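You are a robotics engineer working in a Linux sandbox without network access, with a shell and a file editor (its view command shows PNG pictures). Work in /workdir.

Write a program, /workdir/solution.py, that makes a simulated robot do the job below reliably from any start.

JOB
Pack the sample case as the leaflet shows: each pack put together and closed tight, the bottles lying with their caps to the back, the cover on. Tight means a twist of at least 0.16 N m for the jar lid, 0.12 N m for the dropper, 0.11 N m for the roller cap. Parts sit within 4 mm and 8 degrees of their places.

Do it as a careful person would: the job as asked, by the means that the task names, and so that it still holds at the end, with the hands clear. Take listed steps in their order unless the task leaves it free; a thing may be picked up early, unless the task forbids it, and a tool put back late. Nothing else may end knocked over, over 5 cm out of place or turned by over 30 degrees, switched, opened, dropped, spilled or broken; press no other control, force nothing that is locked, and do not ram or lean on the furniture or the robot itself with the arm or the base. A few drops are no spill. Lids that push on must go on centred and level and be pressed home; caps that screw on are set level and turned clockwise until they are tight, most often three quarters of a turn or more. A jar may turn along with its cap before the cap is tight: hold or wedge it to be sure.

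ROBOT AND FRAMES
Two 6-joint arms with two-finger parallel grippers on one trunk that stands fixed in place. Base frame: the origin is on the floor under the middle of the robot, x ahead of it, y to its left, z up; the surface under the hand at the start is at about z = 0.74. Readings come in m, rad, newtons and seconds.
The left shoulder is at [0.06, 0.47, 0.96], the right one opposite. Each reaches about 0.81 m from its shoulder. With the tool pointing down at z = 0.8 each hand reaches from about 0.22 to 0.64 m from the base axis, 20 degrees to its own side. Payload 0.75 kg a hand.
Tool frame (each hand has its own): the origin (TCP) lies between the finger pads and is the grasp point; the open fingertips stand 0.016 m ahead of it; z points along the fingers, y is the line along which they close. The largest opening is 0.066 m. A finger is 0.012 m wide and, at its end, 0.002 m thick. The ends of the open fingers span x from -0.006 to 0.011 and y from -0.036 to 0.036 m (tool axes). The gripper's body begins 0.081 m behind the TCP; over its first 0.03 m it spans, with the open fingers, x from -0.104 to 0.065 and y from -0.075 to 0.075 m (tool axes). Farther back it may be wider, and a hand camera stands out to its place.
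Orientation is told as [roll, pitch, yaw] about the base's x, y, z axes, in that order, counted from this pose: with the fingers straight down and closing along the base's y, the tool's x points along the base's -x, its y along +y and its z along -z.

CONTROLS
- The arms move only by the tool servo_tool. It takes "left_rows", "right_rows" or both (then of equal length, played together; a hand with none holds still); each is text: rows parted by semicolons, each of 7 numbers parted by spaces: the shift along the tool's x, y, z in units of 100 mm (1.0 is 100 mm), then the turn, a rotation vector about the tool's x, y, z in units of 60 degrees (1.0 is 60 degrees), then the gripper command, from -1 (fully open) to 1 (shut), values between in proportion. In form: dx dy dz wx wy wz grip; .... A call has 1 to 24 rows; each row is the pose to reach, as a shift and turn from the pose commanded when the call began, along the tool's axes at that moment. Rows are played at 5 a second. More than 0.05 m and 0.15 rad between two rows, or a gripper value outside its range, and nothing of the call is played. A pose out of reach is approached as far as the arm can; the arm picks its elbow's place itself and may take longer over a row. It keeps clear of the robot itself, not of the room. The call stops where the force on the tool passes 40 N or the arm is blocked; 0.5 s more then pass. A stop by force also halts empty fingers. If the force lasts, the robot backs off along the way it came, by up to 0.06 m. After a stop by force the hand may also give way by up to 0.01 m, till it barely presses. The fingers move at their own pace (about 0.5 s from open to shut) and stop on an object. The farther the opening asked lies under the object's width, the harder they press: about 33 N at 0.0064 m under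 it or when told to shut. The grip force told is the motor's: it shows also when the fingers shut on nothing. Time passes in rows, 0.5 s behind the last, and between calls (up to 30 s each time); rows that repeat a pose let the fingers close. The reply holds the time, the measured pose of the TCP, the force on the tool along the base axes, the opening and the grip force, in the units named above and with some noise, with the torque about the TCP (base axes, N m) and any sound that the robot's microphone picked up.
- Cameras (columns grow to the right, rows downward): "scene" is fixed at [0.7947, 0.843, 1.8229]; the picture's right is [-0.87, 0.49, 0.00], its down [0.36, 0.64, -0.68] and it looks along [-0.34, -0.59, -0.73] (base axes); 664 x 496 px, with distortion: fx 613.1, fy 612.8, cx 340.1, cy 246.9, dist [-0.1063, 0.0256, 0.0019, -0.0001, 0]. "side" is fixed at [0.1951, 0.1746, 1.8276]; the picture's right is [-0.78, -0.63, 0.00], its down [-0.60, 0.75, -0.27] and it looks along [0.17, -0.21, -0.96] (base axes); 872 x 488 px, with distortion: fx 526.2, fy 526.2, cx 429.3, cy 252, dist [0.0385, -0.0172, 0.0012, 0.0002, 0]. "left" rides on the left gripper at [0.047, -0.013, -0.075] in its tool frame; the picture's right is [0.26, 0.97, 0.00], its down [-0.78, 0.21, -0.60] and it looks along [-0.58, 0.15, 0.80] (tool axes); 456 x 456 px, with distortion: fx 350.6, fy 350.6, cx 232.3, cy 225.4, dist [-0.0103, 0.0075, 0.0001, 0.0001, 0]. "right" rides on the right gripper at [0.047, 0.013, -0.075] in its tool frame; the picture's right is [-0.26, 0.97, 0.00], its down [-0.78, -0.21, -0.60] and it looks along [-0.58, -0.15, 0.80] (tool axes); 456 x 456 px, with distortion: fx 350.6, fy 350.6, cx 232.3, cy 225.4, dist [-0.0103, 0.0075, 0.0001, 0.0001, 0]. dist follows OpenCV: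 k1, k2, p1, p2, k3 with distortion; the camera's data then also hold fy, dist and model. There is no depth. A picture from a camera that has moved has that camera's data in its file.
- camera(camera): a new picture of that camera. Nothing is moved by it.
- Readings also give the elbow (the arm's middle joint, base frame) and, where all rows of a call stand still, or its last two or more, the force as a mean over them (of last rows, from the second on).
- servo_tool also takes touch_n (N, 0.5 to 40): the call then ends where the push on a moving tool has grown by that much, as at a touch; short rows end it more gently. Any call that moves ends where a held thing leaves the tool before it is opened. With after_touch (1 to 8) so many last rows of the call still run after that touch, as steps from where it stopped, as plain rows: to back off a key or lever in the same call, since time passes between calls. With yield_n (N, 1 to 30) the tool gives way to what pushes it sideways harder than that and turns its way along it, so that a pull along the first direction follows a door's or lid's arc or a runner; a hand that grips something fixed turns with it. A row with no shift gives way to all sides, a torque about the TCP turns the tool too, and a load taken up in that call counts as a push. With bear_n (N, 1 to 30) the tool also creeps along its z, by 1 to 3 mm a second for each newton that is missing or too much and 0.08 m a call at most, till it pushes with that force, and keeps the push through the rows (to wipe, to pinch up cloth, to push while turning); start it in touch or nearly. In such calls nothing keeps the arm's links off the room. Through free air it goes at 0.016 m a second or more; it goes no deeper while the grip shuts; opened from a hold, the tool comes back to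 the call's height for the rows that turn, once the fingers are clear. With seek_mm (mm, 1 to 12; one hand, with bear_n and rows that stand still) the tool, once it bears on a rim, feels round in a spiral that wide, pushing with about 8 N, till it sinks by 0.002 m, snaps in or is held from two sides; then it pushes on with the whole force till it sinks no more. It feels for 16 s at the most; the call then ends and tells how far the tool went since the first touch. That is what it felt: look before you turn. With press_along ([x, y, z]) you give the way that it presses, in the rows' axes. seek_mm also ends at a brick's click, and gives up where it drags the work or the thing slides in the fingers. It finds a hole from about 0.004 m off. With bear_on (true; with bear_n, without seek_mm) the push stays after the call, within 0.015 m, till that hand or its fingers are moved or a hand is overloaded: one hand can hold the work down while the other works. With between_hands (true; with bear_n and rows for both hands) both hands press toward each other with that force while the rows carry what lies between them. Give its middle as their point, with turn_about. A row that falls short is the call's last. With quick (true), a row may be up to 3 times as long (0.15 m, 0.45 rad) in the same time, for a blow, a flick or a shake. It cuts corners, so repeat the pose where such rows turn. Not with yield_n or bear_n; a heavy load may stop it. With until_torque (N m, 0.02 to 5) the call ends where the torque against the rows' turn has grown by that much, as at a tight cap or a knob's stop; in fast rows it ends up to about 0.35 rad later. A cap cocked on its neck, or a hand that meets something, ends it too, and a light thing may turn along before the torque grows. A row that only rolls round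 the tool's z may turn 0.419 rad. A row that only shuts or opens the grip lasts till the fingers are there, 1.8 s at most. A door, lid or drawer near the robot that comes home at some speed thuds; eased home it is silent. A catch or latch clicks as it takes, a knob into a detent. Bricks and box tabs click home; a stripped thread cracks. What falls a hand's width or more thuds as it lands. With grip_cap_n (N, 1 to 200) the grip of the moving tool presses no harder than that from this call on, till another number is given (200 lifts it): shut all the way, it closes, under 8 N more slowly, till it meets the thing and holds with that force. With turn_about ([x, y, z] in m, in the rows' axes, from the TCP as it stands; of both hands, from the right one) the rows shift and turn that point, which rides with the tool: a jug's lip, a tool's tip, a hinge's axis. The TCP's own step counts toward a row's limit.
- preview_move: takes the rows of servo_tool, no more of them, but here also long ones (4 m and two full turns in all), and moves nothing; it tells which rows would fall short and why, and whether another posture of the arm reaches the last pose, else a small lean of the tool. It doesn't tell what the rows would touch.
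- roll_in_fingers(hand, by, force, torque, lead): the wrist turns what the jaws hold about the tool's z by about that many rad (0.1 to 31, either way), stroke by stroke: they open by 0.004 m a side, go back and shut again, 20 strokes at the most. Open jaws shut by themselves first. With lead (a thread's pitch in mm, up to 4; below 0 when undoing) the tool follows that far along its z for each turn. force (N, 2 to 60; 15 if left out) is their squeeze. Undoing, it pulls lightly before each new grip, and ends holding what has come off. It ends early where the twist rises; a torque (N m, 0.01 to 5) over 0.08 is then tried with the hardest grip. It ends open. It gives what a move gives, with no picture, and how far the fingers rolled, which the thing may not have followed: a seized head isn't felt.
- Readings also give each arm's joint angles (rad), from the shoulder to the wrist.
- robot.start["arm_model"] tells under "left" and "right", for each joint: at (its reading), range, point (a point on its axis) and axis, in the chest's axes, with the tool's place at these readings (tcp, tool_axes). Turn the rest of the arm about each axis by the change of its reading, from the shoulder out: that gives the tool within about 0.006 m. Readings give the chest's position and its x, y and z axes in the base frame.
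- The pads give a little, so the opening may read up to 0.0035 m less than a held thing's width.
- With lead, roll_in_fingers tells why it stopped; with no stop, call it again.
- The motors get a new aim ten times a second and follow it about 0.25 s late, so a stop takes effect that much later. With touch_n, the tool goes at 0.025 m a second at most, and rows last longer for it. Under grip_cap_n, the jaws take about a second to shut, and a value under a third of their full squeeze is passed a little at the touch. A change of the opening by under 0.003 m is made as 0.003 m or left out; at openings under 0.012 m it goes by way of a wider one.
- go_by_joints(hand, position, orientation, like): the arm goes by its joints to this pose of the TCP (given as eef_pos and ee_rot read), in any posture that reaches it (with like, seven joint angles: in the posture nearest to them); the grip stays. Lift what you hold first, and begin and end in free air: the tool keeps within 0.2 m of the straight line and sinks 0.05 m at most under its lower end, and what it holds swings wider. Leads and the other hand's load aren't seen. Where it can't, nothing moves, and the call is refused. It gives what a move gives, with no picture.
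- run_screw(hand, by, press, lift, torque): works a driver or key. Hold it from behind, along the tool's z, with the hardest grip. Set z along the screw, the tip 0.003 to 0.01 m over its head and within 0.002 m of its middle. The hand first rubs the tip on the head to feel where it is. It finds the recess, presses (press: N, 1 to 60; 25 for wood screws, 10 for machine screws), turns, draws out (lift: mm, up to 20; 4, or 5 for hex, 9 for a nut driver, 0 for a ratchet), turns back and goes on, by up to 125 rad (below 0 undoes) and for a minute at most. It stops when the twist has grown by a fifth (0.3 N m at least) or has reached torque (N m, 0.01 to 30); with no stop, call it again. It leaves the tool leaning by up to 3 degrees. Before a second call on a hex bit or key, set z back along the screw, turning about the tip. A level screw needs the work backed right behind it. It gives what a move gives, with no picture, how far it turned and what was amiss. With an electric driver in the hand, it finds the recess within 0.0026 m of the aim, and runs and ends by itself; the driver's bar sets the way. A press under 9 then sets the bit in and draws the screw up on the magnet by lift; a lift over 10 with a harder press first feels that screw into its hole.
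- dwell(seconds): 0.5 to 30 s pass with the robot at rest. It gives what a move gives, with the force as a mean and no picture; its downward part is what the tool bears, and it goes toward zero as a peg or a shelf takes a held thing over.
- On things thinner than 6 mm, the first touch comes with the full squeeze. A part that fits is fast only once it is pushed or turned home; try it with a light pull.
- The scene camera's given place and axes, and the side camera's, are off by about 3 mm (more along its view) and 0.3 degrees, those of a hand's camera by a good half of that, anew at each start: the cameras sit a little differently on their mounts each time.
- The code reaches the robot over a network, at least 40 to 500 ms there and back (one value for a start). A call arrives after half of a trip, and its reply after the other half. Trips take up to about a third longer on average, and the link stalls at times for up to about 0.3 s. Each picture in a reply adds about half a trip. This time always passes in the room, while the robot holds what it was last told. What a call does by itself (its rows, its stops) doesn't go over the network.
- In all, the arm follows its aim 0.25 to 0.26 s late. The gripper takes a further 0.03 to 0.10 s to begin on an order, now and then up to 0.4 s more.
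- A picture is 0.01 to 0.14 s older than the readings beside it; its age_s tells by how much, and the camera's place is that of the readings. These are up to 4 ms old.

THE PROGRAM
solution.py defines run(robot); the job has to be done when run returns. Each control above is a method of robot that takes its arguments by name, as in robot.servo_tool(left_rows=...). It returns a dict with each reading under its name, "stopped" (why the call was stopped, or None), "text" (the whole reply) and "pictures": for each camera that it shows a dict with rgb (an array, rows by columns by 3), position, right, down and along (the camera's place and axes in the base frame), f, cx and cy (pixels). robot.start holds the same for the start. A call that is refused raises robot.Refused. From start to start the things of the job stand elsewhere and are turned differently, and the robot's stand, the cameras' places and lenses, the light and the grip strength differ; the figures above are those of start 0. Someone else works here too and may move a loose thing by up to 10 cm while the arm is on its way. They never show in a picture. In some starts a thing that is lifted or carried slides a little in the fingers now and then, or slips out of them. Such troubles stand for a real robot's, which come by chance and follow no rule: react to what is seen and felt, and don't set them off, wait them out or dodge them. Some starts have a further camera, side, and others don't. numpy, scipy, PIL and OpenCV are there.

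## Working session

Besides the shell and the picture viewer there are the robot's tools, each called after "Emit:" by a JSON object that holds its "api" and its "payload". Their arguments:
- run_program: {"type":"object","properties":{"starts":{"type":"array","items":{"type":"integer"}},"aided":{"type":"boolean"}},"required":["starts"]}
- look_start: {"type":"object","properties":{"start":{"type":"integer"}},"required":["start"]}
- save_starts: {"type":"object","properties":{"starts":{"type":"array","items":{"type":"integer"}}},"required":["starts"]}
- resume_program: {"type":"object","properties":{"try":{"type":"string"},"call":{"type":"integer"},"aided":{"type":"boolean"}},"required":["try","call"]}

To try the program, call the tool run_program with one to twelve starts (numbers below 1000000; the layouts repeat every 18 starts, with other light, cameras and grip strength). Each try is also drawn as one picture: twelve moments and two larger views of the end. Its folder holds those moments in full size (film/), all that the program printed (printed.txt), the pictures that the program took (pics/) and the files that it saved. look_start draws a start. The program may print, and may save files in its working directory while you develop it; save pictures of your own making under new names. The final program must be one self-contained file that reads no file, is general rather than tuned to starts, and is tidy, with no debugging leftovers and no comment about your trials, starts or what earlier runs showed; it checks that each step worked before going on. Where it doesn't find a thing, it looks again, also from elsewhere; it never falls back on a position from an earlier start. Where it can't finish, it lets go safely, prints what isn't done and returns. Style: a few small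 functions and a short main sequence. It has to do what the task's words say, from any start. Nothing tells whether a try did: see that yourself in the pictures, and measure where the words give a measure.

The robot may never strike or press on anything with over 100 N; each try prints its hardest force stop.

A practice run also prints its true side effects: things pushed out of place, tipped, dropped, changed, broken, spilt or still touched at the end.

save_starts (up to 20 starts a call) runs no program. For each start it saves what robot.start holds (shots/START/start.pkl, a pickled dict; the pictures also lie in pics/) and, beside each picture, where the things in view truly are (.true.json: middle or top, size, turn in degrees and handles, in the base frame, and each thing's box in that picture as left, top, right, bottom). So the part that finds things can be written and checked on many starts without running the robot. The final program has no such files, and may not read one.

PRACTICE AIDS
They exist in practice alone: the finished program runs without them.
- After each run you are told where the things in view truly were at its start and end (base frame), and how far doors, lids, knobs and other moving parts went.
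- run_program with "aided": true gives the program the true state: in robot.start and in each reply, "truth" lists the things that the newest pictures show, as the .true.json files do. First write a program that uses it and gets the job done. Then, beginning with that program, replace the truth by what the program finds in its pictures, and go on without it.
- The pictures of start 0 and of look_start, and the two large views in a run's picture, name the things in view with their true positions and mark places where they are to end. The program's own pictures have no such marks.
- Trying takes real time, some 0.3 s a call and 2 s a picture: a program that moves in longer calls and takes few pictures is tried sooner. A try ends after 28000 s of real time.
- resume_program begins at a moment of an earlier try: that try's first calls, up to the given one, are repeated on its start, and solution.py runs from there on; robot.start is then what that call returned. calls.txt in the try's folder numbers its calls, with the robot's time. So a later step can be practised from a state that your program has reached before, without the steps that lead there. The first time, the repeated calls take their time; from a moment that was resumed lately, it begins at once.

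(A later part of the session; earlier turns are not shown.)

```bash
cd /workdir && cat src/d_arm.py src/e_things.py src/f_cell.py
```

```text
# ---------------------------------------------------------------- an arm

WIDEST = 0.0661
STIFFNESS = np.array([250, 265, 400, 60, 100, 12.0])
LEARNING = np.array([0.1, 0.25, 0.15, 0, 0, 0])
ERROR_SPREAD = np.r_[[0.03] * 6, [0.01, 0.01, 0.005, 0.006, 0.006, 0.02], 0.0012, 0.0012, 0.0025, [0.004] * 3]


class Arm:
    """One arm: its readings, their calibration, and motion that makes up for sag and friction.

    Joint angles (q) are as the motors read them. `errors` holds what lies between them and the truth:
    six joint offsets, a step of the shoulder and a step of the camera on its mount.
    """

    def __init__(self, cell, name, side):
        self.cell, self.name, self.side = cell, name, side
        self.shoulder = shift([0.06, 0.47 * side, 0.96])
        self.signs = np.array([-side, 1, 1, -side, 1, -side])
        self.errors, self.trails = np.zeros(18), np.zeros((2, 6))
        self.grip = WIDEST
        self.home = self.posture(shift([0.28, 0.42 * side, 1.05]) @ DOWN)
        self.read(cell.robot.start)
        self.forget()

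    def read(self, reply):
        q = np.delete(reply[self.name + '_joint angles'], 2) * self.signs - [0, 0, np.pi / 2, 0, 0, 0]
        told = shift(reply[self.name + '_eef_pos'])
        told[:3, :3] = Rotation.from_euler('xyz', reply[self.name + '_ee_rot']).as_matrix() @ DOWN[:3, :3]
        weights = np.repeat([8.0, 1.5], 3)
        rates, rest = jacobian(q) * weights[:, None], small_step(self.shoulder @ links(q)[2], told) * weights
        self.q = q + np.linalg.solve(rates.T @ rates + np.eye(6), rates.T @ rest)
        self.opening = reply[self.name + '_opening']
        self.force, self.torque = np.array(reply[self.name + '_force']), np.array(reply[self.name + '_wrist_torque'])

    def tool(self, q, errors=None):
        errors = self.errors if errors is None else errors
        return self.shoulder @ screw(errors[6:12]) @ links(q + errors[:6])[2]

    @property
    def pose(self):
        return self.tool(self.q)

    @property
    def aim(self):
        return self.tool(self.goal)

    @property
    def mount(self):
        return CAMERA[self.side] @ screw(self.errors[12:])

    def posture(self, pose, margin=0.06):
        q = posture(inv(self.shoulder @ screw(self.errors[6:12])) @ pose)
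        q = None if q is None else q - self.errors[:6]
        return q if q is not None and (q > LOWEST + margin).all() and (q < HIGHEST - margin).all() else None

    def line(self, q, poses):
        """The joint angles along these poses, going on from q; None where the arm cannot follow them."""
        path = [q]
        for pose in poses:
            path.append(self.posture(pose, 0.01))
            if path[-1] is None or abs(path[-1] - path[-2]).max() > 0.45:
                return None
        return path[1:]

    def balls(self, q, opening=None, load=None):
        """Balls (x, y, z, radius) that fill forearm and hand; load adds points (tool frame) of what it holds."""
        _, fore, tool = (self.shoulder @ screw(self.errors[6:12]) @ link for link in links(q + self.errors[:6]))
        one = FINGER_BALLS + [0, (self.opening if opening is None else opening) / 2, 0, 0]
        hand = np.vstack([one, one * [1, -1, 1, 1], PALM_BALLS] + ([] if load is None else [np.c_[load, 0 * load[:, 0]]]))
        return np.vstack([np.c_[carry(pose, balls[:, :3]), balls[:, 3]] for pose, balls in
                          ((fore, FOREARM_BALLS), (tool, hand))])

    def pieces(self, opening=None, fingers=FINGERS):
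        """The fingers as (shape, pose in the tool's frame)."""
        half = (self.opening if opening is None else opening) / 2
        return [(shape, shift(Y * half * side)) for shape, side in zip(fingers, (1, -1))]

    def command(self, q):
        """The pose to order so that the joints come to rest at q and press with the force `push`."""
        sag, slack = sag_and_slack(q)
        self.leaning = np.clip(self.leaning + (q + self.trim - self.target) / 0.0015, -1, 1)
        self.goal, self.target = q, q + self.trim
        bend = self.push @ self.aim[:3, :3] @ jacobian(q)[:3] / STIFFNESS if self.push.any() else 0
        trail = self.trails.mean(0) + (slack + (self.trails[1] - self.trails[0]) / 2) * self.leaning
        return self.shoulder @ links(self.target - sag + trail + bend)[2]

    def swing(self, q):
        """Goes straight in joint space, and learns how far the joints trail when they turn one way or the other."""
        self.trim = np.zeros(6)
        fine = [links(part)[2] for part in np.linspace(self.goal, q, 21)]
        longest = max(max(norm(step[:3]) / 0.035, norm(step[3:]) / 0.11) for step in map(small_step, fine, fine[1:]))
        count = int(max(20 * longest, abs(q - self.goal).max() / 0.15)) + 1
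        self.play([q + (self.goal - q) * left / count for left in [*range(count - 1, 0, -1), 0.4, 0.1, 0]])
        self.trails += LEARNING * np.clip(q - self.q, -0.01, 0.01) * [self.leaning == -1, self.leaning == 1]

    def anchor(self):
        """Orders the present pose outright, so that the rows that follow count from a known one."""
        order = self.command(self.goal)
        like = np.insert((self.goal + [0, 0, np.pi / 2, 0, 0, 0]) * self.signs, 2, 0)
        turned = Rotation.from_matrix(order[:3, :3] @ DOWN[:3, :3]).as_euler('xyz')
        self.cell.call('go_by_joints', hand=self.name, position=order[:3, 3].tolist(), orientation=turned.tolist(),
                       like=like.tolist())
        self.order = order

    def play(self, path, **options):
        """Plays a row for each set of joint angles, and more where one would be too long."""
        poses = [self.order]
        for q in path:
            poses += steps(poses[-1], self.command(q), 0.047, 0.142)
        for first in range(1, len(poses), 24):
            orders = poses[first:first + 24]
            rows = [[*unscrew(inv(self.order) @ order) * np.repeat([10, 3 / np.pi], 3), 1 - 2 * self.grip / WIDEST]
                    for order in orders]
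            text = ';'.join(' '.join(f'{number:.5f}' for number in row) for row in rows)
            self.order = orders[-1]
            reply = self.cell.call('servo_tool', **{self.name + '_rows': text}, **options)
            if reply['stopped']:
                self.forget()
                raise Trouble(f'the {self.name} arm was stopped: {reply["stopped"]}')

    def forget(self):
        """Takes the measured pose for the commanded one, as the robot does after a stop."""
        self.goal = self.target = self.q
        self.leaning, self.trim, self.push = np.zeros(6), np.zeros(6), np.zeros(3)
        self.order = self.shoulder @ links(self.q)[2]

    def follow(self, poses):
        path = self.line(self.goal, poses)
        if path is None:
            raise Trouble(f'the {self.name} arm cannot reach there')
        self.play(path)

    def move(self, pose, speed=0.1):
        """Goes in a straight line."""
        self.follow(steps(self.aim, pose, speed / 5))

    @property
    def lag(self):
        return self.aim[:3, 3] - self.pose[:3, 3]

    def correct(self, free=np.zeros(3)):
        """Trims the big joints so that the next move makes up the lag, except along the direction `free`."""
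        rates = self.aim[:3, :3] @ jacobian(self.goal)[:3, :3]
        lag = self.lag - free * (self.lag @ free)
        self.trim[:3] += 0.6 * np.linalg.solve(rates.T @ rates + 0.002 * np.eye(3), rates.T @ lag)

    def settle(self, within=MM, free=np.zeros(3)):
        for _ in range(3):
            if norm(self.lag - free * (self.lag @ free)) > within:
                self.correct(free)
                self.play([self.goal])

    def press(self, force):
        self.push = np.array(force, float)
        self.play([self.goal] * 2)

        self.grip = float(np.clip(opening, 0, WIDEST))
        self.play([self.goal] * 2)


def steps(start, end, length=0.02, turned=0.12):
    """Poses along the straight way from start (left out) to end."""
    step = unscrew(inv(start) @ end)
    count = int(max(norm(step[:3]) / length, norm(step[3:]) / turned)) + 1
    return [start @ screw(step * (k + 1) / count) for k in range(count)]


# ---------------------------------------------------------------- the things (mm; z runs from the foot up)

BOARD_TOP, TABLE_TOP, FOAM_TOP = 0.75, 0.74, 26


def dome(radius, top):
    return [(radius * np.cos(a), top - radius + radius * np.sin(a)) for a in np.array([0, 30, 60, 85]) * DEG]


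SHAPES = {
    'case': Shape(block(158, 254, 0, 6), np.vstack([block(144, 240, 6, 24.8), rectangle(141.6, 237.6, FOAM_TOP)]), step=4,
                  marks=[ring(27.2, FOAM_TOP, 34, 84), rectangle(48.5, 48.5, FOAM_TOP, -38, 84),
                         rectangle(108, 35.5, FOAM_TOP, 0, 18), rectangle(82.5, 22.8, FOAM_TOP, 0, -29),
                         rectangle(90, 42.4, FOAM_TOP, 0, -83)]),
    'board': Shape(block(320, 880, -10, 0), step=6),
    'hanger': Shape(block(64, 60, 0, 64), step=3),
    'jar': Shape(lathe((26.2, 0), (26.2, 22)), lathe((23.8, 22), (23.8, 32)), marks=[ring(21.3, 32)], clear=True),
    'cup': Shape(lathe((20, 0), (20.4, 27)), lathe((24, 27), (24, 28)), marks=[ring(18.5, 28)]),
    'liner': Shape(lathe((15, 0), (17, 6.5)), lathe((23.6, 6.5), (23.6, 8))),
    'lid': Shape(lathe((26.5, 0), (26.5, 17))),
    'dropper bottle': Shape(lathe((16.1, 0), (16.1, 52), (8.8, 61.5)), lathe((8.8, 61.5), (8.8, 76))),
    'dropper': Shape(lathe((2, -52), (3.5, -44), (3.5, 0)), lathe((11.5, 0), (11.5, 17)), lathe((6.7, 17), *dome(6.7, 42))),
    'roller bottle': Shape(lathe((9.9, 0), (9.9, 49)), lathe((7.4, 49), (7.4, 63))),
    'insert': Shape(lathe((5.2, 0), (5.4, 8)), lathe((7.5, 8), (7.5, 16)), lathe(*dome(4.5, 20)), step=1),
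    'roller cap': Shape(lathe((10, 0), (10, 27))),
    'perfume bottle': Shape(block(23.6, 39.6, 0, 59.5), lathe((8.3, 59.5), (8.3, 71)), lathe((5.6, 71), (5.6, 82))),
    'perfume cap': Shape(lathe((11.3, 0), (11.3, 27))),
    'compact': Shape(block(45.2, 45.2, 0, 18), marks=[ring(10.9, 18), ring(13.1, 18)]),
    'cover': Shape(block(248, 152, 0, 56), lathe((11.5, 56), (11.5, 74)), clear=True, step=4),
}
TABLE = Shape(block(900, 1300, -300, -10, x=285), block(3000, 200, -300, 1000, y=-750), step=500)
LEAFLET = Shape(np.vstack([rectangle(200, 470, -10, x=270), rectangle(100, 470, 260, x=345)]), step=100)
STAND = Shape(block(430, 1210, 760, 835, x=-30), *(np.vstack([ring(radius, z, 60, y, 12) for z in (835, top)])
                                                   for y in (470, -470) for radius, top in ((110, 855), (80, 1020))), step=500)
UNKNOWN = Shape(block(900, 1400, 750, 862, x=640), step=500)


class Thing:
    """Something with a shape and a pose, which is given in the frame of its parent: a hand, a thing or the room."""

    def __init__(self, name, shape):
        self.name, self.shape = name, shape
        self.parent, self.local = None, None

    @property
    def pose(self):
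        return self.local if self.parent is None else self.parent.pose @ self.local

    @property
    def root(self):
        """The hand that carries it, or the lowest thing of its pack."""
        return self if self.parent is None else self.parent.root if isinstance(self.parent, Thing) else self.parent

    @property
    def base(self):
        """The lowest thing of its pack, the case left out."""
        return self.parent.base if isinstance(self.parent, Thing) and self.parent.name != 'case' else self

    def distance(self, points):
        return self.shape.distance(carry(inv(self.pose), points))

    def put(self, pose, parent=None):
        self.parent, self.local = parent, pose if parent is None else inv(parent.pose) @ pose

    def seen(self, view):
        """Its pose in the camera's frame when the picture was taken."""
        moved = view.hands[self.root][0] @ inv(self.root.pose) if self.root in view.hands else np.eye(4)
        return inv(view.pose) @ moved @ self.pose

    @property
    def middle(self):
        return carry(self.pose, self.shape.middle)

    def bears(self, other):
        return other is self or isinstance(other.parent, Thing) and self.bears(other.parent)


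# ---------------------------------------------------------------- the work cell

class Cell:
    """Both arms, what is known of the things, and moves that keep clear of them."""

    def __init__(self, robot):
        self.robot = robot
        self.left, self.right = self.arms = Arm(self, 'left', 1), Arm(self, 'right', -1)
        self.things = {name: Thing(name, shape) for name, shape in SHAPES.items()}
        self.room, self.heard = [], ''
        self.random = np.random.default_rng(0)

    def __getitem__(self, name):
        return self.things[name]

    def call(self, control, **arguments):
        try:
            reply = getattr(self.robot, control)(**arguments)
        except self.robot.Refused as refusal:
            raise Trouble(f'{control} was refused: {refusal}')
        if 'time_s' in reply:
            self.heard += ''.join(line for line in reply['text'].splitlines() if line.startswith('heard'))
            for arm in self.arms:
                arm.read(reply)
        return reply

    def other(self, arm):
        return self.right if arm is self.left else self.left

    def known(self):
        return [thing for thing in self.things.values() if thing.local is not None]

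    def pack(self, root):
        """Everything that a hand carries, or a thing with all that is on it."""
        return [thing for thing in self.known() if thing.root is root]

    def on(self, thing):
        """A thing with all that is on it."""
        return [part for part in self.known() if thing.bears(part)]

    def look(self, arm=None):
        """A picture from a hand's camera, or else from the scene camera."""
        self.call('dwell', seconds=0.5)
        name = arm.name if arm else 'scene'
        view = View(self.call('camera', camera=name)['pictures'][name])
        view.arm, view.hands = arm, {hand: (hand.pose, hand.opening) for hand in self.arms}
        if arm:
            view.q, view.rest = arm.q, inv(arm.shoulder @ links(arm.q)[2] @ CAMERA[arm.side]) @ view.told
            view.pose = arm.pose @ CAMERA[arm.side] @ view.rest @ screw(arm.errors[12:])
        self.furnish(view)
        return view

    def furnish(self, view):
        """Tells a view all that is known to stand in its way."""
        view.blockers = [(thing, thing.shape, thing.seen(view), 0.5 * MM) for thing in self.known()
                         if not thing.shape.clear and thing.name != 'board']
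        for hand, (pose, opening) in view.hands.items():
            tool, margin = (inv(hand.mount), 0.7 * MM) if hand is view.arm else (inv(view.pose) @ pose, 2 * MM)
            view.blockers += [((hand, k), shape, tool @ at, margin) for k, (shape, at) in enumerate(hand.pieces(opening))]
            view.blockers += [] if hand is view.arm else [(hand, PALM, tool, margin)]

    def load(self, arm):
        """Points (tool frame) on all that a hand carries."""
        back = inv(arm.pose)
        return np.vstack([np.zeros((0, 3))] + [carry(back @ thing.pose, thing.shape.skin) for thing in self.pack(arm)])

    def obstacles(self, arm, but=()):
        things = [(thing.shape, thing.pose) for thing in self.known() if thing.root is not arm and thing not in but]
        return [(shape, carry(pose, shape.middle), inv(pose)) for shape, pose in things + self.room + [(STAND, np.eye(4))]]

    def clearance(self, arm, path, opening=None, load=None, but=(), obstacles=None):
        """How far the arm and its load stay from everything else on this path, up to 40 mm."""
        load = self.load(arm) if load is None else load
        balls = np.vstack([arm.balls(q, opening, load) for q in path])
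        least = 40 * MM
        for shape, middle, back in self.obstacles(arm, but) if obstacles is None else obstacles:
            near = balls[norm(balls[:, :3] - middle, axis=1) < balls[:, 3] + shape.radius + least]
            least = np.min(shape.distance(carry(back, near[:, :3])) - near[:, 3], initial=least)
        other = self.other(arm)
        return least if other in but else min(least, between_balls(balls, other.balls(other.q)))

    def park(self, arm):
        if not self.pack(arm) and arm.goal is not arm.home:
            self.travel(arm, arm.home)
            arm.goal = arm.home

    def travel(self, arm, goal, margin=20 * MM):
        """Takes the arm to these joint angles on a free way, which may begin and end close to things."""
        if goal is not arm.home:
            self.park(self.other(arm))
        start, load, obstacles = arm.goal, self.load(arm), self.obstacles(arm)
        ends = [(arm.tool(q)[:3, 3], self.clearance(arm, [q], load=load, obstacles=obstacles)) for q in (start, goal)]

        def free(a, b):
            shares = np.linspace(0, 1, int(abs((b - a) * [4, 4, 3, 2, 2, 1]).max() / 0.1) + 2)[1:]
            for share in sorted(shares, key=lambda s: round(s * len(shares)) % 4):
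                q = a + share * (b - a)
                at = arm.tool(q)[:3, 3]
                needed = min(margin, *(room - 2 * MM + 0.15 * norm(at - end) for end, room in ends))
                if self.clearance(arm, [q], load=load, obstacles=obstacles) < needed:
                    return False
            return True

        for q in find_way(start, goal, free, self.random):
            arm.swing(q)


def between_balls(a, b):
    return (cdist(a[:, :3], b[:, :3]) - a[:, 3:] - b[:, 3]).min()


def find_way(start, goal, free, random):
    """Joint angles to pass from start to goal, each step free: straight, or by growing a tree from both ends."""
    trees, lift = ([[start]], [[goal]]), np.array([0, -1, 0, 0, 0, 0.0])
    if free(start, goal):
        return [goal]
    for count in range(400):
        own, far = trees[count % 2], trees[1 - count % 2]
        way = own[0] if count < 8 else own[random.integers(len(own))]
        step = lift * 0.1 * (1 + count // 2) if count < 8 else random.normal(0.2 * lift, 0.3) * random.uniform(0.3, 1.5)
        new = np.clip(way[-1] + step, LOWEST + 0.05, HIGHEST - 0.05)
        if not free(way[-1], new):
            continue
        own.append(way + [new])
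        meeting = min(far, key=lambda other: norm(other[-1] - new) + other[-1][1])
        if free(new, meeting[-1]):
            whole = own[-1] + meeting[::-1]
            return (whole[::-1] if count % 2 else whole)[1:]
    raise Trouble('found no free way')
```

```bash
cd /workdir && cat src/g_calib.py src/h_measure.py src/k_find.py src/l_job.py
```

```text
# ---------------------------------------------------------------- calibration

def grid(*axes):
    return np.array(list(itertools.product(*axes)))


def span(half, step):
    return np.arange(-round(half / step), round(half / step) + 1) * step


def looking_at(cell, arm, target, distances, count, tilt=0.9):
    """Random postures, well clear of everything, in which the hand's camera looks at the target."""
    found, obstacles = [], cell.obstacles(arm)
    for _ in range(40 * count):
        lean = heading(cell.random.uniform(0, 2 * np.pi)) * tilt * cell.random.uniform() ** 0.5
        camera = shift(target) @ turn(lean) @ turn(Z * cell.random.uniform(0, 2 * np.pi)) @ DOWN
        tool = camera @ shift(-Z * cell.random.uniform(*distances)) @ turn(-X * 10 * DEG) @ inv(arm.mount)
        q = arm.posture(tool, 0.15)
        if q is not None and cell.clearance(arm, [q], obstacles=obstacles) > 30 * MM:
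            found.append(q)
        if len(found) == count:
            break
    return found


def camera_at(arm, q, rest, errors):
    return arm.tool(q, errors) @ CAMERA[arm.side] @ rest @ screw(errors[12:])


def most_telling(arm, options, count):
    """The postures that together tell most about the arm's errors, in an order that keeps the way short."""
    rates = []
    for q in options:
        poses = [camera_at(arm, q, np.eye(4), errors) for errors in np.vstack([np.zeros(18), np.diag(ERROR_SPREAD)])]
        rates.append(np.array([small_step(poses[0], pose) for pose in poses[1:]]) / np.repeat([0.001, 0.003], 3))
    information, chosen = np.eye(18), []
    for _ in range(count):
        best = np.argmax([np.linalg.slogdet(information + rate @ rate.T)[1] for rate in rates])
        information += rates[best] @ rates[best].T
        chosen.append(options[best])
    order = [arm.q]
    while chosen:
        order.append(chosen.pop(np.argmin([norm(q - order[-1]) for q in chosen])))
    return order[1:]


def measure_mount(arm, views):
    """Where the camera sits on the hand, from the open fingers in its pictures."""
    sights = [Sight(view, shape, [(arm, k)], False) for view in views for k, shape in enumerate(FINGER_TIPS)]

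    def place(x):
        return [inv(CAMERA[arm.side] @ screw(x)) @ pose for _, pose in arm.pieces(WIDEST)] * len(views)

    shifts = grid(span(5 * MM, 0.5 * MM), span(5 * MM, 0.5 * MM), span(9 * MM, MM), [0], [0], [0])
    score = 0
    for sight, pose in zip(sights[:4], place(np.zeros(6))):
        poses = np.repeat(pose[None], len(shifts), 0)
        poses[:, :3, 3] -= shifts[:, :3]
        score += sight.view.agreement(sight.outline(pose), poses, 1.5)
    return fit(sights, place, ERROR_SPREAD[12:] * 3, (5, 4, 3, 2, 2), shifts[score.argmax()])


def aim_at_case(cell, view, doubt):
    """Corrects a view's pose, which may be turned by doubt (rad), by the case in its picture."""
    case = cell['case']
    cell.furnish(view)
    sight, seen = Sight(view, case.shape, [case]), case.seen(view)
    turns = grid([0], [0], [0], span(doubt, 0.007), span(doubt, 0.007), span(doubt / 2, 0.025))
    best = turns[view.agreement(sight.outline(seen), np.array([screw(-step) for step in turns]) @ seen, 1.5).argmax()]
    found = fit([sight], lambda x: [inv(screw(x)) @ seen], [0.02] * 3 + [0.1] * 3, (8, 8, 6, 4, 3, 2), best)
    view.pose = view.pose @ screw(found.x)
    cell.furnish(view)
    return found.match[0] / max(found.count[0], 50) > 0.3


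def aim_at_board(cell, views):
    """Corrects the views' poses and the board's place beside the case; gives the firmness of each view's pose."""
    case, board = cell['case'], cell['board']

    def place(x):
        return [inv(view.pose @ screw(step)) @ pose for view, step in zip(views, x[6:].reshape(-1, 6))
                for pose in (case.pose, board.pose @ screw(x[:6]))]

    found = fit([Sight(view, thing.shape, [thing]) for view in views for thing in (case, board)], place,
                [0.004, 0.004, 0, 0, 0, 0.01] + ([0.02] * 3 + [0.1] * 3) * len(views), (8, 8, 6, 4, 3, 2, 2, 2))
    board.put(board.pose @ screw(found.x[:6]))
    for view, step in zip(views, found.x[6:].reshape(-1, 6)):
        view.pose = view.pose @ screw(step)
    return [firmness(found.information[k:k + 6, k:k + 6] / 3, 0.0004, 0.0012) for k in range(3, 6 * len(views), 6)]


def firmness(information, shifted, turned):
    """Weights for the misses of a pose that a fit knows this well, and that is further off by these amounts."""
    return np.linalg.cholesky(inv(inv(information) + np.diag(np.repeat([shifted, turned], 3) ** 2))).T


def calibrate(cell, arm):
    """Finds an arm's errors from pictures of the case, taken in very different postures; gives these pictures."""
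    views = []
    for q in most_telling(arm, looking_at(cell, arm, cell['case'].pose[:3, 3], (0.24, 0.36), 90), 8):
        cell.travel(arm, q, 25 * MM)
        views.append(cell.look(arm))
    mount = measure_mount(arm, views)
    mount_weights = firmness(mount.information / 30, 0.0002, 0.0005)
    errors = np.r_[arm.errors[:12], mount.x]
    for doubt in (0.14, 0.03):
        for view in views:
            view.pose = camera_at(arm, view.q, view.rest, errors)
        good = [view for view in views if aim_at_case(cell, view, doubt)]
        weights = aim_at_board(cell, good)

        def misses(x):
            return np.concatenate([x / ERROR_SPREAD, mount_weights @ (x[12:] - mount.x)] + [
                weight @ small_step(view.pose, camera_at(arm, view.q, view.rest, x)) for view, weight in zip(good, weights)])

        errors = least_squares(misses, errors, loss='cauchy', f_scale=2.0, x_scale=ERROR_SPREAD).x
    note('calibrated', arm.name, (errors * 1000).round(1), norm(misses(errors)[18:].reshape(-1, 6), axis=1).round(1), cell['board'].pose[:2, 3] * 1000)
    if (norm(misses(errors)[24:].reshape(-1, 6), axis=1) < 7).sum() < 5:
        raise Trouble(f'could not calibrate the {arm.name} arm')
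    arm.errors = errors
    return views


# ---------------------------------------------------------------- measuring things that are about where they should be

class Freedom:
    """How far a thing, with all that is on it, may be off: three shifts (mm) and three turns (degrees) in given axes."""

    def __init__(self, cell, thing, shifts, turns, axes):
        self.thing, self.spread = thing, np.r_[np.multiply(shifts, MM), np.multiply(turns, DEG)]
        self.parts = [(part, inv(thing.pose) @ part.pose) for part in cell.known() if thing.bears(part)]
        self.pivot = inv(thing.pose) @ axes

    def move(self, step):
        return self.pivot @ screw(step) @ inv(self.pivot)

    def sights(self, view):
        return [(Sight(view, part.shape, [part]), self.thing.seen(view), local) for part, local in self.parts]

    def search(self, views, fine=MM):
        """The step, on a grid over the whole spread, with most of the outline on edges."""
        sizes = np.repeat([fine, 1.5 * fine / self.thing.shape.radius], 3)
        axes = [span(2.5 * spread, size) if spread > size else [0] for spread, size in zip(self.spread, sizes)]
        shifts, scored = grid(*axes[:3]), []
        for turned in grid(*axes[3:]):
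            score = -0.5 * ((shifts / self.spread[:3]) ** 2).sum(1) - 0.5 * ((turned / self.spread[3:]) ** 2).sum()
            for sight, seen, local in (row for view in views for row in self.sights(view)):
                poses = np.repeat([seen @ self.move([0, 0, 0, *turned]) @ local], len(shifts), 0)
                outline = sight.outline(poses[0])
                poses[:, :3, 3] += shifts @ (seen @ self.pivot)[:3, :3].T
                score += sight.view.agreement(outline, poses, 1.2)
            scored.append((score.max(), *shifts[score.argmax()], *turned))
        return np.array(max(scored)[1:])


def adjust(cell, views, *freedoms, wobble=0.0, search=True):
    """Moves things to where the pictures show them; the cameras after the first may be off by wobble (mm).

    Gives, for each thing, the share of its outline that lies on edges.
    """
    for view in views:
        cell.furnish(view)
    rows = [(i, len(freedoms) + k, *row) for i, freedom in enumerate(freedoms)
            for k, view in enumerate(views) for row in freedom.sights(view)]

    def place(x):
        x = x.reshape(-1, 6)
        moves = [freedom.move(step) for freedom, step in zip(freedoms, x)] + [screw(step) for step in x[len(freedoms):]]
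        return [moves[k] @ seen @ moves[i] @ local for i, k, _, seen, local in rows]

    spread = [freedom.spread for freedom in freedoms] + [np.repeat([wobble * MM * (k > 0), 0], 3) for k in range(len(views))]
    first = [freedom.search(views[:1] if wobble else views) if search else np.zeros(6) for freedom in freedoms]
    found = fit([row[2] for row in rows], place, np.ravel(spread), (4, 4, 3, 2, 2, 2), np.r_[np.ravel(first), [0] * 6 * len(views)], 8)
    for freedom, step in zip(freedoms, found.x.reshape(-1, 6)):
        freedom.thing.local = freedom.thing.local @ freedom.move(step)
    owners = np.array([row[0] for row in rows])
    shares = [found.match[owners == i].sum() / max(found.count[owners == i].sum(), 20) for i in range(len(freedoms))]
    note('  adjust', *[(f.thing.name, (x * [1e3, 1e3, 1e3, 57, 57, 57]).round(1).tolist(), round(float(s), 2)) for f, x, s in zip(freedoms, found.x.reshape(-1, 6), shares)], found.count)
    return shares


def resting(cell, thing, doubt=2.0, height=0.1):
    return Freedom(cell, thing, [doubt, doubt, height], [0.05, 0.05, min(2 * doubt, 0.05 * doubt / thing.shape.radius)], shift(thing.middle))


def in_hand(cell, thing, doubt=1.5):
    return Freedom(cell, thing, [doubt, 0.3, doubt], [1, 3 * doubt, 1], thing.root.pose @ shift(PADS))


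def in_other_hand(cell, thing, doubt=2.5):
    return Freedom(cell, thing, [doubt] * 3, [doubt / 2] * 3, shift(thing.middle))


# ---------------------------------------------------------------- finding things

def scan(view, shape, pose, shifts, blur, but=(), most=60):
    """For each shift of the shape from pose: the share of its outline that lies on edges."""
    seen = inv(view.pose) @ pose
    points, tangents = view.outline(shape, seen, but)
    keep = slice(None, None, 1 + len(points) // most)
    poses = np.repeat([seen], len(shifts), 0)
    poses[:, :3, 3] += shifts @ view.pose[:3, :3]
    return view.agreement((points[keep], tangents[keep]), poses, blur) / max(len(points[keep]), 10)


def sweep(view, thing, pose, reach, turns, step):
    """Puts a big flat thing where the picture shows it, within reach (m) and turns (rad) of pose."""
    shifts = grid(span(reach, step), span(reach, step), [0])
    scores = [(score.max(), *shifts[score.argmax()], 0, 0, yaw) for yaw in span(turns, step / thing.shape.radius)
              for score in [scan(view, thing.shape, pose @ turn(Z * yaw), shifts, 1.5, [thing], 200)]]
    best = max(scores)
    thing.put(shift(best[1:4]) @ pose @ turn(best[4:]))


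def find_case(cell):
    """Finds the board and the case on it in the scene camera's picture."""
    board, case = cell['board'], cell['case']
    view = cell.look()
    sweep(view, board, shift([0.45, 0, BOARD_TOP]), 0.16, 8 * DEG, 5 * MM)
    shares = adjust(cell, [view], resting(cell, board, 3), search=False)
    sweep(view, case, board.pose, 0.16, 25 * DEG, 4 * MM)
    shares += adjust(cell, [view], resting(cell, case, 3), search=False)
    cell.room = [(TABLE, board.pose), (LEAFLET, board.pose)]
    if min(shares) < 0.25:
        raise Trouble('found no case')
    return view


def look_at(cell, target, distances, seen=()):
    """A picture of a spot by the nearer hand, from a new side if there are others of it."""
    def merit(arm, q):
        eye = (arm.tool(q) @ arm.mount)[:3, 3]
        return min([0.7] + [angle(eye - target, view.pose[:3, 3] - target) for view in seen]) - 0.05 * norm(q - arm.goal)

    for arm in sorted(cell.arms, key=lambda arm: norm(arm.shoulder[:3, 3] - target)):
        if options := looking_at(cell, arm, target, distances, 10, 0.75):
            cell.travel(arm, max(options, key=lambda q: merit(arm, q)))
            return [cell.look(arm)]
    return []


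def survey(cell):
    """Pictures of the whole board and the table round it."""
    spots = [(x * (-1) ** row, y, 0) for row, y in enumerate(np.linspace(-0.47, 0.47, 7)) for x in (-0.1, 0.12)]
    return [view for spot in carry(cell['board'].pose, spots) for view in look_at(cell, spot, (0.27, 0.33))]


# ---------------------------------------------------------------- the job

def stand_ready(cell, bottle):
    """Stands a bottle where the right hand can work on its neck, from above and from the side."""
    def rate(pose):
        ways = [way_on_top(cell, cell.right, bottle, pose, height, 44 * MM) for height in (65, 125)]
        ways.append(best_way(cell, cell.right, [pose @ grip.pose for grip in grips(0, 70, [60], 6, ROUND[::2])],
                             lambda at: [raised(at, 40 * MM), backed(at)], 30 * MM, cell.on(bottle)))
        return min(way.score if way else 0 for way in ways)

    score = 0 if angle(bottle.pose[:3, 2], Z) > 3 * DEG else rate(bottle.pose)
    note('stand_ready', bottle.name, score)
    if score < 1.1 and not relocate(cell, bottle, 0, rate, score + 0.3) and score < 0.4:
        raise Trouble(f'found no place to stand the {bottle.name}')


def screw_on(cell, arm, cap, twist, home):
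    pack = cap.parent
    run_down(cell, arm, cap)
    taker, local = tighten(cell, pack, twist)
    cap.local = shift(Z * home * MM)
    if pack.name == 'jar':
        release(taker)
    else:
        pack.parent, pack.local = taker, local
        release(arm)
        hand_over(cell, pack, FITTING[pack.name])
    mate(cell, pack)
```

```bash
cd /workdir && cat src/i_skills.py
```

```text
# ---------------------------------------------------------------- planning grasps

ROUND, SQUARE, FLAT = np.arange(0, 360, 15), np.arange(0, 360, 90), np.array([0, 180])
TOP, SIDE, BOTTOM = (0, 10, 20, 30), (90, 75, 105, 60, 120, 50, 130), (180, 170, 160, 150)
Grip = namedtuple('Grip', 'pose width bonus')
Way = namedtuple('Way', 'score pose start')
Plan = namedtuple('Plan', 'score arm grip way')


def grips(width, station, leans, back, azimuths=ROUND):
    """Tool poses in a thing's frame, the first lean preferred. Lean is 0 from its top, 90 from its side (degrees);
    the fingertips reach `back` past its axis at the height `station` (mm)."""
    return [Grip(frame(Z * station * MM, heading(azimuth) * np.sin(lean * DEG) - Z * np.cos(lean * DEG),
                       heading(azimuth + side * np.pi / 2)) @ shift(np.array([-3, 0, back - 16.4]) * MM), width * MM, -0.05 * rank)
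            for rank, lean in enumerate(leans) for azimuth in azimuths * DEG for side in ((1, -1) if lean % 180 else (1,))]


def watchful(options):
    """The grips from which the camera sees past the thing to what is under it; best if it looks a little aslant."""
    slants = [angle(grip.pose[:3, :3] @ (CAMERA[1][:3, 3] * [1, 0, 1] - PADS), Z) / DEG for grip in options]
    return [grip._replace(bonus=grip.bonus - 0.3 * (slant < 15)) for grip, slant in zip(options, slants) if slant < 60]


FITTING = {
    'jar': grips(51.2, 26, TOP, 8),
    'cup': grips(46.8, 27, TOP, 3),
    'liner': grips(46.6, 7, TOP, 2.5),
    'lid': grips(53.4, 12, TOP, 8),
    'dropper': watchful(grips(23, 11, TOP + (45, 60), 6)),
    'insert': watchful(grips(14.8, 13.5, (60, 70, 50), 4) + grips(14.8, 13.5, TOP, 4)),
    'roller cap': watchful(grips(20, 17, (60, 70, 50), 6) + grips(20, 17, TOP, 8)),
    'perfume cap': watchful(grips(22.6, 17, TOP, 8) + grips(22.6, 17, (60, 70, 50), 6)),
    'dropper bottle': grips(32.2, 38, (120, 110, 100, 130), 4),
    'roller bottle': grips(19.8, 38, (120, 110, 100, 130), 4),
    'perfume bottle': grips(39.6, 40, (120, 110, 100, 130), 2, FLAT),
    'compact': grips(45.2, 14, TOP, 3, SQUARE),
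    'cover': grips(23, 66, TOP, 7),
}
FOOT = {
    'jar': grips(51.2, 8, [180], 6),
    'dropper bottle': grips(32.2, 8, [180], 6),
    'roller bottle': grips(19.8, 8, [180], 6),
}
CARRYING = {
    **FITTING,
    'insert': grips(14.8, 12, SIDE, 4) + grips(14.8, 13, TOP, 4),
    'roller cap': grips(20, 13.5, SIDE, 6) + grips(20, 17, TOP, 8),
    'perfume cap': grips(22.6, 13.5, SIDE, 6) + grips(22.6, 17, TOP, 8),
    'dropper bottle': grips(32.2, 38, SIDE, 6),
    'roller bottle': grips(19.8, 38, SIDE, 6),
    'perfume bottle': grips(39.6, 42, SIDE, 5, FLAT),
}
SQUEEZE = {'cup': 3 * MM, 'liner': 3 * MM}
LIFTS = {'dropper': 80 * MM, 'cover': 65 * MM}


def spun(pose, azimuths=ROUND):
    return [pose @ turn(Z * azimuth * DEG) for azimuth in azimuths]


def backed(pose, by=45 * MM):
    return pose @ shift(-Z * by)


def raised(pose, by):
    return shift(Z * by) @ pose


def lift(thing):
    return LIFTS.get(thing.name, 40 * MM)


def wide(grip, spare=24 * MM):
    return min(grip.width + spare, WIDEST)


def ease(q):
    """From 1 for a posture far from all limits down to 0."""
    return min(1, *((q - LOWEST) / 0.4), *((HIGHEST - q) / 0.4)) - 0.05 * abs(q[3])


def best_way(cell, arm, poses, exits, opening, but=(), floor=-np.inf):
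    """The best way to one of these tool poses, if any scores above floor; 2 is the most, for an easy posture with
    room round it. A straight move must be free to each of exits(pose), and the way starts at the first of them."""
    found = [(ease(q) - 0.3 * (1 + (pose @ arm.mount)[2, 2]), index, q)
             for index, pose in enumerate(poses) if (q := arm.posture(pose)) is not None]
    best, other, nothing = None, cell.other(arm), np.zeros((0, 3))
    ignored = [cell['board'], *but] + [other] * (not cell.pack(other))
    for score, index, q in sorted(found, reverse=True):
        if score + 1 <= floor:
            break
        lines = [arm.line(q, steps(poses[index], end)) for end in exits(poses[index])]
        if None in lines:
            continue
        balls = arm.balls(q, opening)
        above = cell['board'].distance(balls[:, :3]) - balls[:, 3]
        room = min(cell.clearance(arm, [q] + sum(lines, []), opening, nothing, ignored), above[balls[:, 3] > 8 * MM].min())
        score = min(score, *(ease(line[-1]) + 0.2 for line in lines)) + min(room / (12 * MM), 1)
        if room > 1.5 * MM and score > floor and above.min() > 0.3 * MM:
            floor, best = score, Way(score, poses[index], lines[0][-1])
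    return best


def way_down(cell, arm, thing, grip, goals, but=(), floor=-np.inf):
    """The best way to set a thing, held by this grip, at one of the goals."""
    return best_way(cell, arm, [goal @ grip.pose for goal in goals], lambda at: [raised(at, lift(thing)), backed(at, 30 * MM)],
                    wide(grip, 8 * MM), [*cell.on(thing), *but], floor)


def holds(cell, arms, thing, options, pose):
    """The plans to take a thing that rests at pose, the best first."""
    upright = [grip for grip in options if abs(pose[2, :3] @ grip.pose[:3, 1]) < 0.2 and pose[2, :3] @ grip.pose[:3, 2] < -0.3]
    found = [(arm, grip, best_way(cell, arm, [pose @ grip.pose], lambda at: [backed(at), raised(at, lift(thing))], wide(grip),
                                  cell.on(thing.base))) for arm in arms for grip in upright]
    return sorted((Plan(way.score + grip.bonus, arm, grip, way) for arm, grip, way in found if way), key=lambda plan: -plan.score)


def plan_move(cell, thing, plans, goals, but=(), floor=0.0):
    """The best of these holds for setting the thing at one of the goals, if it scores above floor."""
    best = None
    for plan in plans:
        down = plan.score > floor and way_down(cell, plan.arm, thing, plan.grip, goals, but, floor - plan.grip.bonus)
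        if down:
            floor = min(plan.score, down.score + plan.grip.bonus)
            best = plan._replace(score=floor)
    return best


def stance(thing, tipped):
    """The pose of a thing that rests at the origin, tipped by 0 (standing), 90 (lying) or 180 degrees."""
    corners = carry(turn(Y * tipped * DEG), thing.shape.corners)
    return shift(-(corners.min(0) + corners.max(0) * [1, 1, 0]) / [2, 2, 1]) @ turn(Y * tipped * DEG)


def tipping(thing):
    return 90 * round(angle(thing.pose[:3, 2], Z) / (90 * DEG))


def free_places(cell, thing, tipped, count=400):
    """Random poses on the board that leave room round the thing."""
    others = [row for row in cell.obstacles(None, [cell['board'], *cell.on(thing)]) if row[0] is not TABLE]
    skin = np.vstack([carry(inv(thing.pose) @ part.pose, part.shape.skin) for part in cell.on(thing)])
    for _ in range(count):
        x, y, yaw = cell.random.uniform(-1, 1, 3) * [0.14, 0.42, np.pi]
        place = screw([x, y, 0, 0, 0, yaw]) @ stance(thing, tipped)
        points = carry(cell['board'].pose @ place, skin)
        if ((abs(carry(place, skin)[:, :2]) < [0.148, 0.42]).all()
                and all(shape.distance(carry(back, points)).min() > 18 * MM for shape, _, back in others)):
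            yield cell['board'].pose @ place


# ---------------------------------------------------------------- taking and setting down

def creep_to(arm, pose, along):
    """Goes the last stretch to pose, making up the lag on the way."""
    arm.move(shift(-along * 8 * MM) @ pose)
    arm.correct()
    arm.move(shift(-along * 3 * MM) @ pose, 0.03)
    arm.correct()
    arm.move(pose, 0.03)


def close_on(arm, thing, grip):
    """Goes in from the side of the grip, shuts the fingers and checks that the thing is between them."""
    creep_to(arm, thing.pose @ grip.pose, arm.aim[:3, 2])
    arm.grip = grip.width - SQUEEZE.get(thing.name, grip.width)
    arm.play([arm.goal] * 5)
    note('  closed on', thing.name, arm.opening * 1000, arm.lag * 1000)
    if not -2.6 * MM < arm.opening - grip.width < 2 * MM:
        raise Trouble(f'missed the {thing.name}')


def centred(arm, thing):
    """The pose in the hand of a thing that the fingers have drawn to the middle between them."""
    local = inv(arm.pose) @ thing.pose
    return shift(-Y * carry(local, Z * np.clip((PADS - local[:3, 3]) @ local[:3, 2], 0, 0.08))[1]) @ local


def approach(cell, arm, way, opening):
    """Goes to the start of a way and takes a picture from there."""
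    cell.park(cell.other(arm))
    arm.grip = opening
    cell.travel(arm, way.start)
    return cell.look(arm)


def grasp(cell, thing, plan):
    note('grasp', thing.name, plan.arm.name, plan.score, plan.way.start)
    adjust(cell, [approach(cell, plan.arm, plan.way, wide(plan.grip))], resting(cell, thing.base))
    close_on(plan.arm, thing, plan.grip)


def lift_off(cell, arm, thing):
    thing.parent, thing.local = arm, centred(arm, thing)
    arm.move(raised(arm.aim, lift(thing)))
    adjust(cell, [cell.look(arm)], in_hand(cell, thing))


def lower(arm, pose):
    """Goes down to pose in short steps, or till something holds the hand up; gives how far above pose it is."""
    for step in steps(arm.aim, pose, 4 * MM):
        arm.move(step, 0.011)
        if arm.lag[2] < -4 * MM:
            break
    note('    lowered', arm.lag * 1000, (arm.pose[2, 3] - pose[2, 3]) * 1000)
    return arm.pose[2, 3] - pose[2, 3]


def carry_over(cell, thing, goals, but=()):
    """Brings a held thing above the goal that suits the arm best; gives that goal."""
    arm = thing.root
    way = way_down(cell, arm, thing, Grip(inv(thing.local), arm.opening, 0), goals, but)
    if not way:
        raise Trouble(f'found no way to set the {thing.name} down')
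    cell.travel(arm, way.start)
    return way.pose @ thing.local


def set_down(cell, thing, goals):
    arm, goal = thing.root, carry_over(cell, thing, goals)
    adjust(cell, [cell.look(arm)], in_hand(cell, thing))
    arm.move(raised(goal @ inv(thing.local), 6 * MM))
    arm.settle()
    lower(arm, raised(goal @ inv(thing.local), -1.5 * MM))
    let_go(arm, thing, goal)


def let_go(arm, thing, pose, parent=None):
    arm.push = np.zeros(3)
    arm.move(shift(-arm.lag * Z) @ arm.aim)
    thing.put(pose, parent)
    arm.set_grip(arm.opening + 8 * MM)
    arm.move(backed(arm.aim, 30 * MM))


def relocate(cell, thing, tipped, rate, floor):
    """Sets a thing down at a free place, if one rates above floor and an arm can take it there."""
    plans, best = holds(cell, cell.arms, thing, CARRYING[thing.name], thing.pose), None
    for pose in free_places(cell, thing, tipped):
        plan = plan_move(cell, thing, plans, [pose], floor=floor)
        score = plan and min(plan.score, rate(pose))
        if plan and score > floor:
            best, floor = (plan, pose), score + 0.05
        if floor > min(1.6, plans[0].score - 0.1 if plans else 0):
            break
    note('relocate', thing.name, floor, best and best[1][:3, 3])
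    if best:
        grasp(cell, thing, best[0])
        lift_off(cell, best[0].arm, thing)
        set_down(cell, thing, [best[1]])
    return bool(best)


def fetch(cell, arms, thing, goals, but=()):
    """Takes a thing so that it can be set at one of the goals; first shifts it to a better place if need be."""
    def plan_from(pose):
        return plan_move(cell, thing, holds(cell, arms, thing, FITTING[thing.name], pose), goals, but)

    plan = plan_from(thing.pose)
    if not plan or plan.score < 0.7:
        if relocate(cell, thing, tipping(thing) or 90 * ('bottle' in thing.name),
                    lambda pose: getattr(plan_from(pose), 'score', 0), plan.score + 0.4 if plan else 0):
            plan = plan_from(thing.pose)
    if not plan:
        raise Trouble(f'found no way to take the {thing.name}')
    grasp(cell, thing, plan)
    lift_off(cell, plan.arm, thing)
```

```bash
cd /workdir && cat src/j_joints.py
```

```text
# ---------------------------------------------------------------- putting things together

Seat = namedtuple('Seat', 'base poses entry play')


def on_axis(base, foot, entry, play):
    return Seat(base, spun(shift(Z * foot * MM)), entry * MM, play * MM)


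def laid(y, foot, axis, turns, entry, play):
    return Seat('case', spun(shift(np.array([foot, y, axis]) * MM) @ turn(Y * np.pi / 2), turns), entry * MM, play * MM)


SEATS = {
    'jar': Seat('case', spun(shift(np.array([34, 84, 12]) * MM)), 14 * MM, 5 * MM),
    'cup': on_axis('jar', 5, 27, 12),
    'liner': on_axis('jar', 27, 6, 9),
    'lid': on_axis('jar', 27.5, 8, 3),
    'dropper': on_axis('dropper bottle', 65, 63, 4),
    'insert': on_axis('roller bottle', 56, 7, 4),
    'roller cap': on_axis('roller bottle', 56.5, 19, 4),
    'perfume cap': on_axis('perfume bottle', 62, 20, 5),
    'dropper bottle': laid(18, -52, 29, ROUND, 14, 8),
    'roller bottle': laid(-29, -39.5, 27, ROUND, 10, 6.5),
    'perfume bottle': laid(-83, -43.7, 26, FLAT, 13, 8),
    'compact': Seat('case', spun(shift(np.array([-38, 84, 17]) * MM), SQUARE), 9 * MM, 4 * MM),
    'cover': Seat('case', spun(shift(Z * 6 * MM) @ turn(Z * np.pi / 2), FLAT), 48 * MM, 5 * MM),
}


def seats(cell, name):
    return [cell[SEATS[name].base].pose @ pose for pose in SEATS[name].poses]


def line_up(cell, thing):
    """Brings a held thing just over its seat, measuring both from two heights; gives its pose in the seat's base."""
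    arm, seat = thing.root, SEATS[thing.name]
    base = cell[seat.base]
    local = inv(base.pose) @ carry_over(cell, thing, seats(cell, thing.name), cell.on(base.root))
    views = [cell.look(arm)]
    adjust(cell, views, in_hand(cell, thing), resting(cell, base.root))
    arm.move(raised(base.pose @ local @ inv(thing.local), seat.entry + 5 * MM))
    arm.settle()
    views.append(cell.look(arm))
    adjust(cell, views, in_hand(cell, thing, 0.7), resting(cell, base.root, 1, 1.2))
    H.show(cell, views[1], [thing, base], 'mate_' + thing.name, 1, 228)
    return local


def mate(cell, thing):
    """Lowers a held thing into its seat and lets go. Where it lands on the rim, it tries a little to the side."""
    arm, seat = thing.root, SEATS[thing.name]
    base = cell[seat.base]
    height = base.root.pose[2, 3]
    local = line_up(cell, thing)
    goal = base.pose @ local @ inv(thing.local)
    base.root.local[2, 3] = height
    ahead = unit((goal @ arm.mount)[:3, 2] * [1, 1, 0])
    for along, across in ((0, 0), (1, 0), (-1, 0), (0, 1), (0, -1), (2, 0), (-2, 0), (1, 1), (-1, -1), (1, -1), (-1, 1)):
        aside = shift((along * ahead + across * np.cross(Z, ahead)) * 1.5 * MM) @ goal
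        arm.move(raised(aside, min(seat.entry + 3 * MM, arm.pose[2, 3] - goal[2, 3] + 3 * MM)), 0.03)
        arm.settle(free=Z)
        if lower(arm, raised(aside, -MM)) < seat.play + MM:
            return let_go(arm, thing, base.pose @ local, base)
    raise Trouble(f'the {thing.name} did not go into its seat')


def fit_on(cell, arms, name):
    fetch(cell, arms, cell[name], seats(cell, name), cell.on(cell[SEATS[name].base].root))
    mate(cell, cell[name])


def way_on_top(cell, arm, thing, pose, height, opening):
    """The best way to bring the fingertips, straight down, to this height (mm) over a thing standing at pose."""
    return best_way(cell, arm, [pose @ grip.pose for grip in grips(0, height, [0], 0)], lambda at: [backed(at)], opening,
                    cell.on(thing.base))


def press_home(cell, arm, thing, height, opening, home):
    """Presses a push fit with the fingertips, harder and harder till it snaps in; home is its foot's height then."""
    base = thing.parent
    way = way_on_top(cell, arm, thing, thing.pose, height, opening)
    if not way:
        raise Trouble(f'found no way to press on the {thing.name}')
    local = inv(thing.pose) @ way.pose
    adjust(cell, [approach(cell, arm, way, 30 * MM)], resting(cell, base))
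    arm.set_grip(opening)
    creep_to(arm, raised(thing.pose @ local, 3 * MM), -Z)
    cell.heard = ''
    lower(arm, raised(thing.pose @ local, -4 * MM))
    for force in range(4, 44, 3):
        if 'snap' in cell.heard or arm.force[2] > 33:
            break
        arm.press(-Z * force)
        note('    press', force, arm.force, (inv(base.pose) @ arm.pose)[:3, 3] * 1000, cell.heard)
    arm.press(np.zeros(3))
    arm.move(backed(arm.aim))
    if 'snap' not in cell.heard:
        raise Trouble(f'the {thing.name} did not snap in')
    thing.local = shift(Z * home * MM)


def turned_about(axis, by, tool):
    """The tool's pose after a turn, clockwise as the tool sees it, about the z of the pose `axis`."""
    return axis @ turn(Z * np.sign(tool[:3, 2] @ axis[:3, 2]) * by) @ inv(axis) @ tool


def turning(tool, axis, by):
    return [turned_about(axis, share, tool) for share in np.arange(0.14, by, 0.14)]


def stroke(cell, arm, pose, cap):
    """As much of a turn of the cap as the arm can make from this pose."""
    poses, q = turning(pose, cap.pose, 5.8), arm.posture(pose)
    for count, step in enumerate(poses):
        path = arm.line(q, [step])
        if not path or ease(path[0]) < 0.1 or count % 3 == 0 and cell.clearance(arm, path, but=cell.on(cap.root)) < 5 * MM:
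            return poses[:count]
        q = path[0]
    return poses


def run_down(cell, arm, cap):
    """Starts a cap on its thread, as far as one stroke goes, and lifts the pack by it."""
    plans = holds(cell, [arm], cap, [grip for grip in FITTING[cap.name] if grip.pose[2, 2] < -0.8], cap.pose)
    if not plans:
        raise Trouble(f'found no way to turn the {cap.name}')
    plan = max(plans, key=lambda plan: len(stroke(cell, arm, plan.way.pose, cap)) / 10 + plan.score)
    grasp(cell, cap, plan)
    poses = stroke(cell, arm, arm.aim, cap)
    note('  stroke', len(poses) * 8)
    arm.press(-Z * 7)
    arm.follow(poses)
    arm.press(np.zeros(3))
    lift_off(cell, arm, cap.parent)


# ---------------------------------------------------------------- work with both hands

@contextmanager
def imagined(arm, q):
    real, arm.q = arm.q, q
    try:
        yield
    finally:
        arm.q = real


def meeting(cell, thing, options, rolling):
    """A posture for the hand that carries a thing, and a plan for the other hand to take hold of it in the air."""
    giver = thing.root
    taker, best, floor = cell.other(giver), None, 0.0
    for count in range(8000):
        middle = cell['board'].pose[:3, 3] + cell.random.uniform([-0.13, -0.1, 0.14], [0, 0.1, 0.3])
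        pose = shift(middle) @ turn(Rotation.random(rng=cell.random).as_rotvec()) @ shift(-thing.shape.middle)
        q = giver.posture(pose @ inv(thing.local), 0.3)
        if floor > 1.7 - count / 5000:
            break
        if q is None or pose[2, 2] < 0.1 or giver.line(q, steps(giver.tool(q), backed(giver.tool(q)))) is None:
            continue
        with imagined(giver, q):
            for grip in options:
                if plan := plan_hold(cell, thing, grip, rolling, floor):
                    best, floor = (q, plan), plan.score
    note('meeting', count, floor, best and best[0], best and best[1].way.start)
    if not best:
        raise Trouble(f'found no way to pass the {thing.name} on')
    return best


def plan_hold(cell, thing, grip, rolling, floor):
    """A plan for the free hand to take this grip on a carried thing, with room for a whole stroke if it is to roll."""
    giver, pose, nothing = thing.root, thing.pose @ grip.pose, np.zeros((0, 3))
    taker = cell.other(giver)
    q = taker.posture(pose)
    if q is None or rolling and not -2.9 < q[5] < -2.6:
        return None
    way = best_way(cell, taker, [pose], lambda at: [backed(at)], wide(grip), cell.on(thing), floor - grip.bonus - 0.5 * rolling)
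    sweep = way and taker.line(q, turning(pose, thing.pose, 5.6) if rolling else [pose])
    if not sweep or cell.clearance(taker, sweep[::3], wide(grip), nothing, cell.on(thing)) < 4 * MM:
        return None
    with imagined(taker, q):
        leaving = giver.line(giver.q, steps(giver.pose, backed(giver.pose)))
        if cell.clearance(giver, [giver.q] + leaving, giver.opening + 8 * MM, nothing) > 2 * MM:
            return Plan(way.score + grip.bonus + 0.5 * rolling, taker, grip, way)


def hold_too(cell, thing, plan):
    """The free hand takes hold of what the other one carries; gives the thing's pose in that hand."""
    v = approach(cell, plan.arm, plan.way, wide(plan.grip))
    local = thing.local
    adjust(cell, [v], in_other_hand(cell, thing))
    H.show(cell, v, cell.on(thing), 'hold_' + thing.name, 1, 228)
    close_on(plan.arm, thing, plan.grip)
    held, thing.local = centred(plan.arm, thing), local
    return held


def release(arm):
    arm.set_grip(arm.opening + 8 * MM)
    arm.move(backed(arm.aim))


def hand_over(cell, thing, options):
    giver = thing.root
    q, plan = meeting(cell, thing, options, False)
    cell.travel(giver, q)
    thing.parent, thing.local = plan.arm, hold_too(cell, thing, plan)
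    release(giver)
    adjust(cell, [cell.look(plan.arm)], in_hand(cell, thing))


def twist_tight(arm, giver, axis, twist):
    """Turns in short steps till the two wrists feel clearly more than this twist, or slip at a little more."""
    felt, turned, start, tight = [0.0] * 6, 0.0, arm.aim, False
    while not tight and turned < 5.6:
        turned += 0.06 if felt[-1] > twist + 0.03 else 0.14
        path = arm.line(arm.goal, [turned_about(axis, turned, start)])
        if not path:
            break
        arm.play(path)
        felt.append((giver.torque - arm.torque) @ arm.pose[:3, 2] / 2)
        tight = np.mean(felt[-2:]) > twist + 0.12 or np.mean(felt[-6:]) > twist + 0.02 and min(felt[-6:]) > 0.7 * twist
    note('  felt', np.array(felt[6:]), giver.opening * 1000, arm.opening * 1000)
    return tight


def tighten(cell, thing, twist):
    """One hand holds the cap while the other turns the foot of the pack; both hold it afterwards."""
    giver = thing.root
    q, plan = meeting(cell, thing, FOOT[thing.name], True)
    taker = plan.arm
    cell.travel(giver, q)
    for _ in range(4):
        local = hold_too(cell, thing, plan)
        if twist_tight(taker, giver, taker.aim @ local, twist):
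            return taker, local
        release(taker)
    raise Trouble(f'the {thing.name} did not get tight')
```

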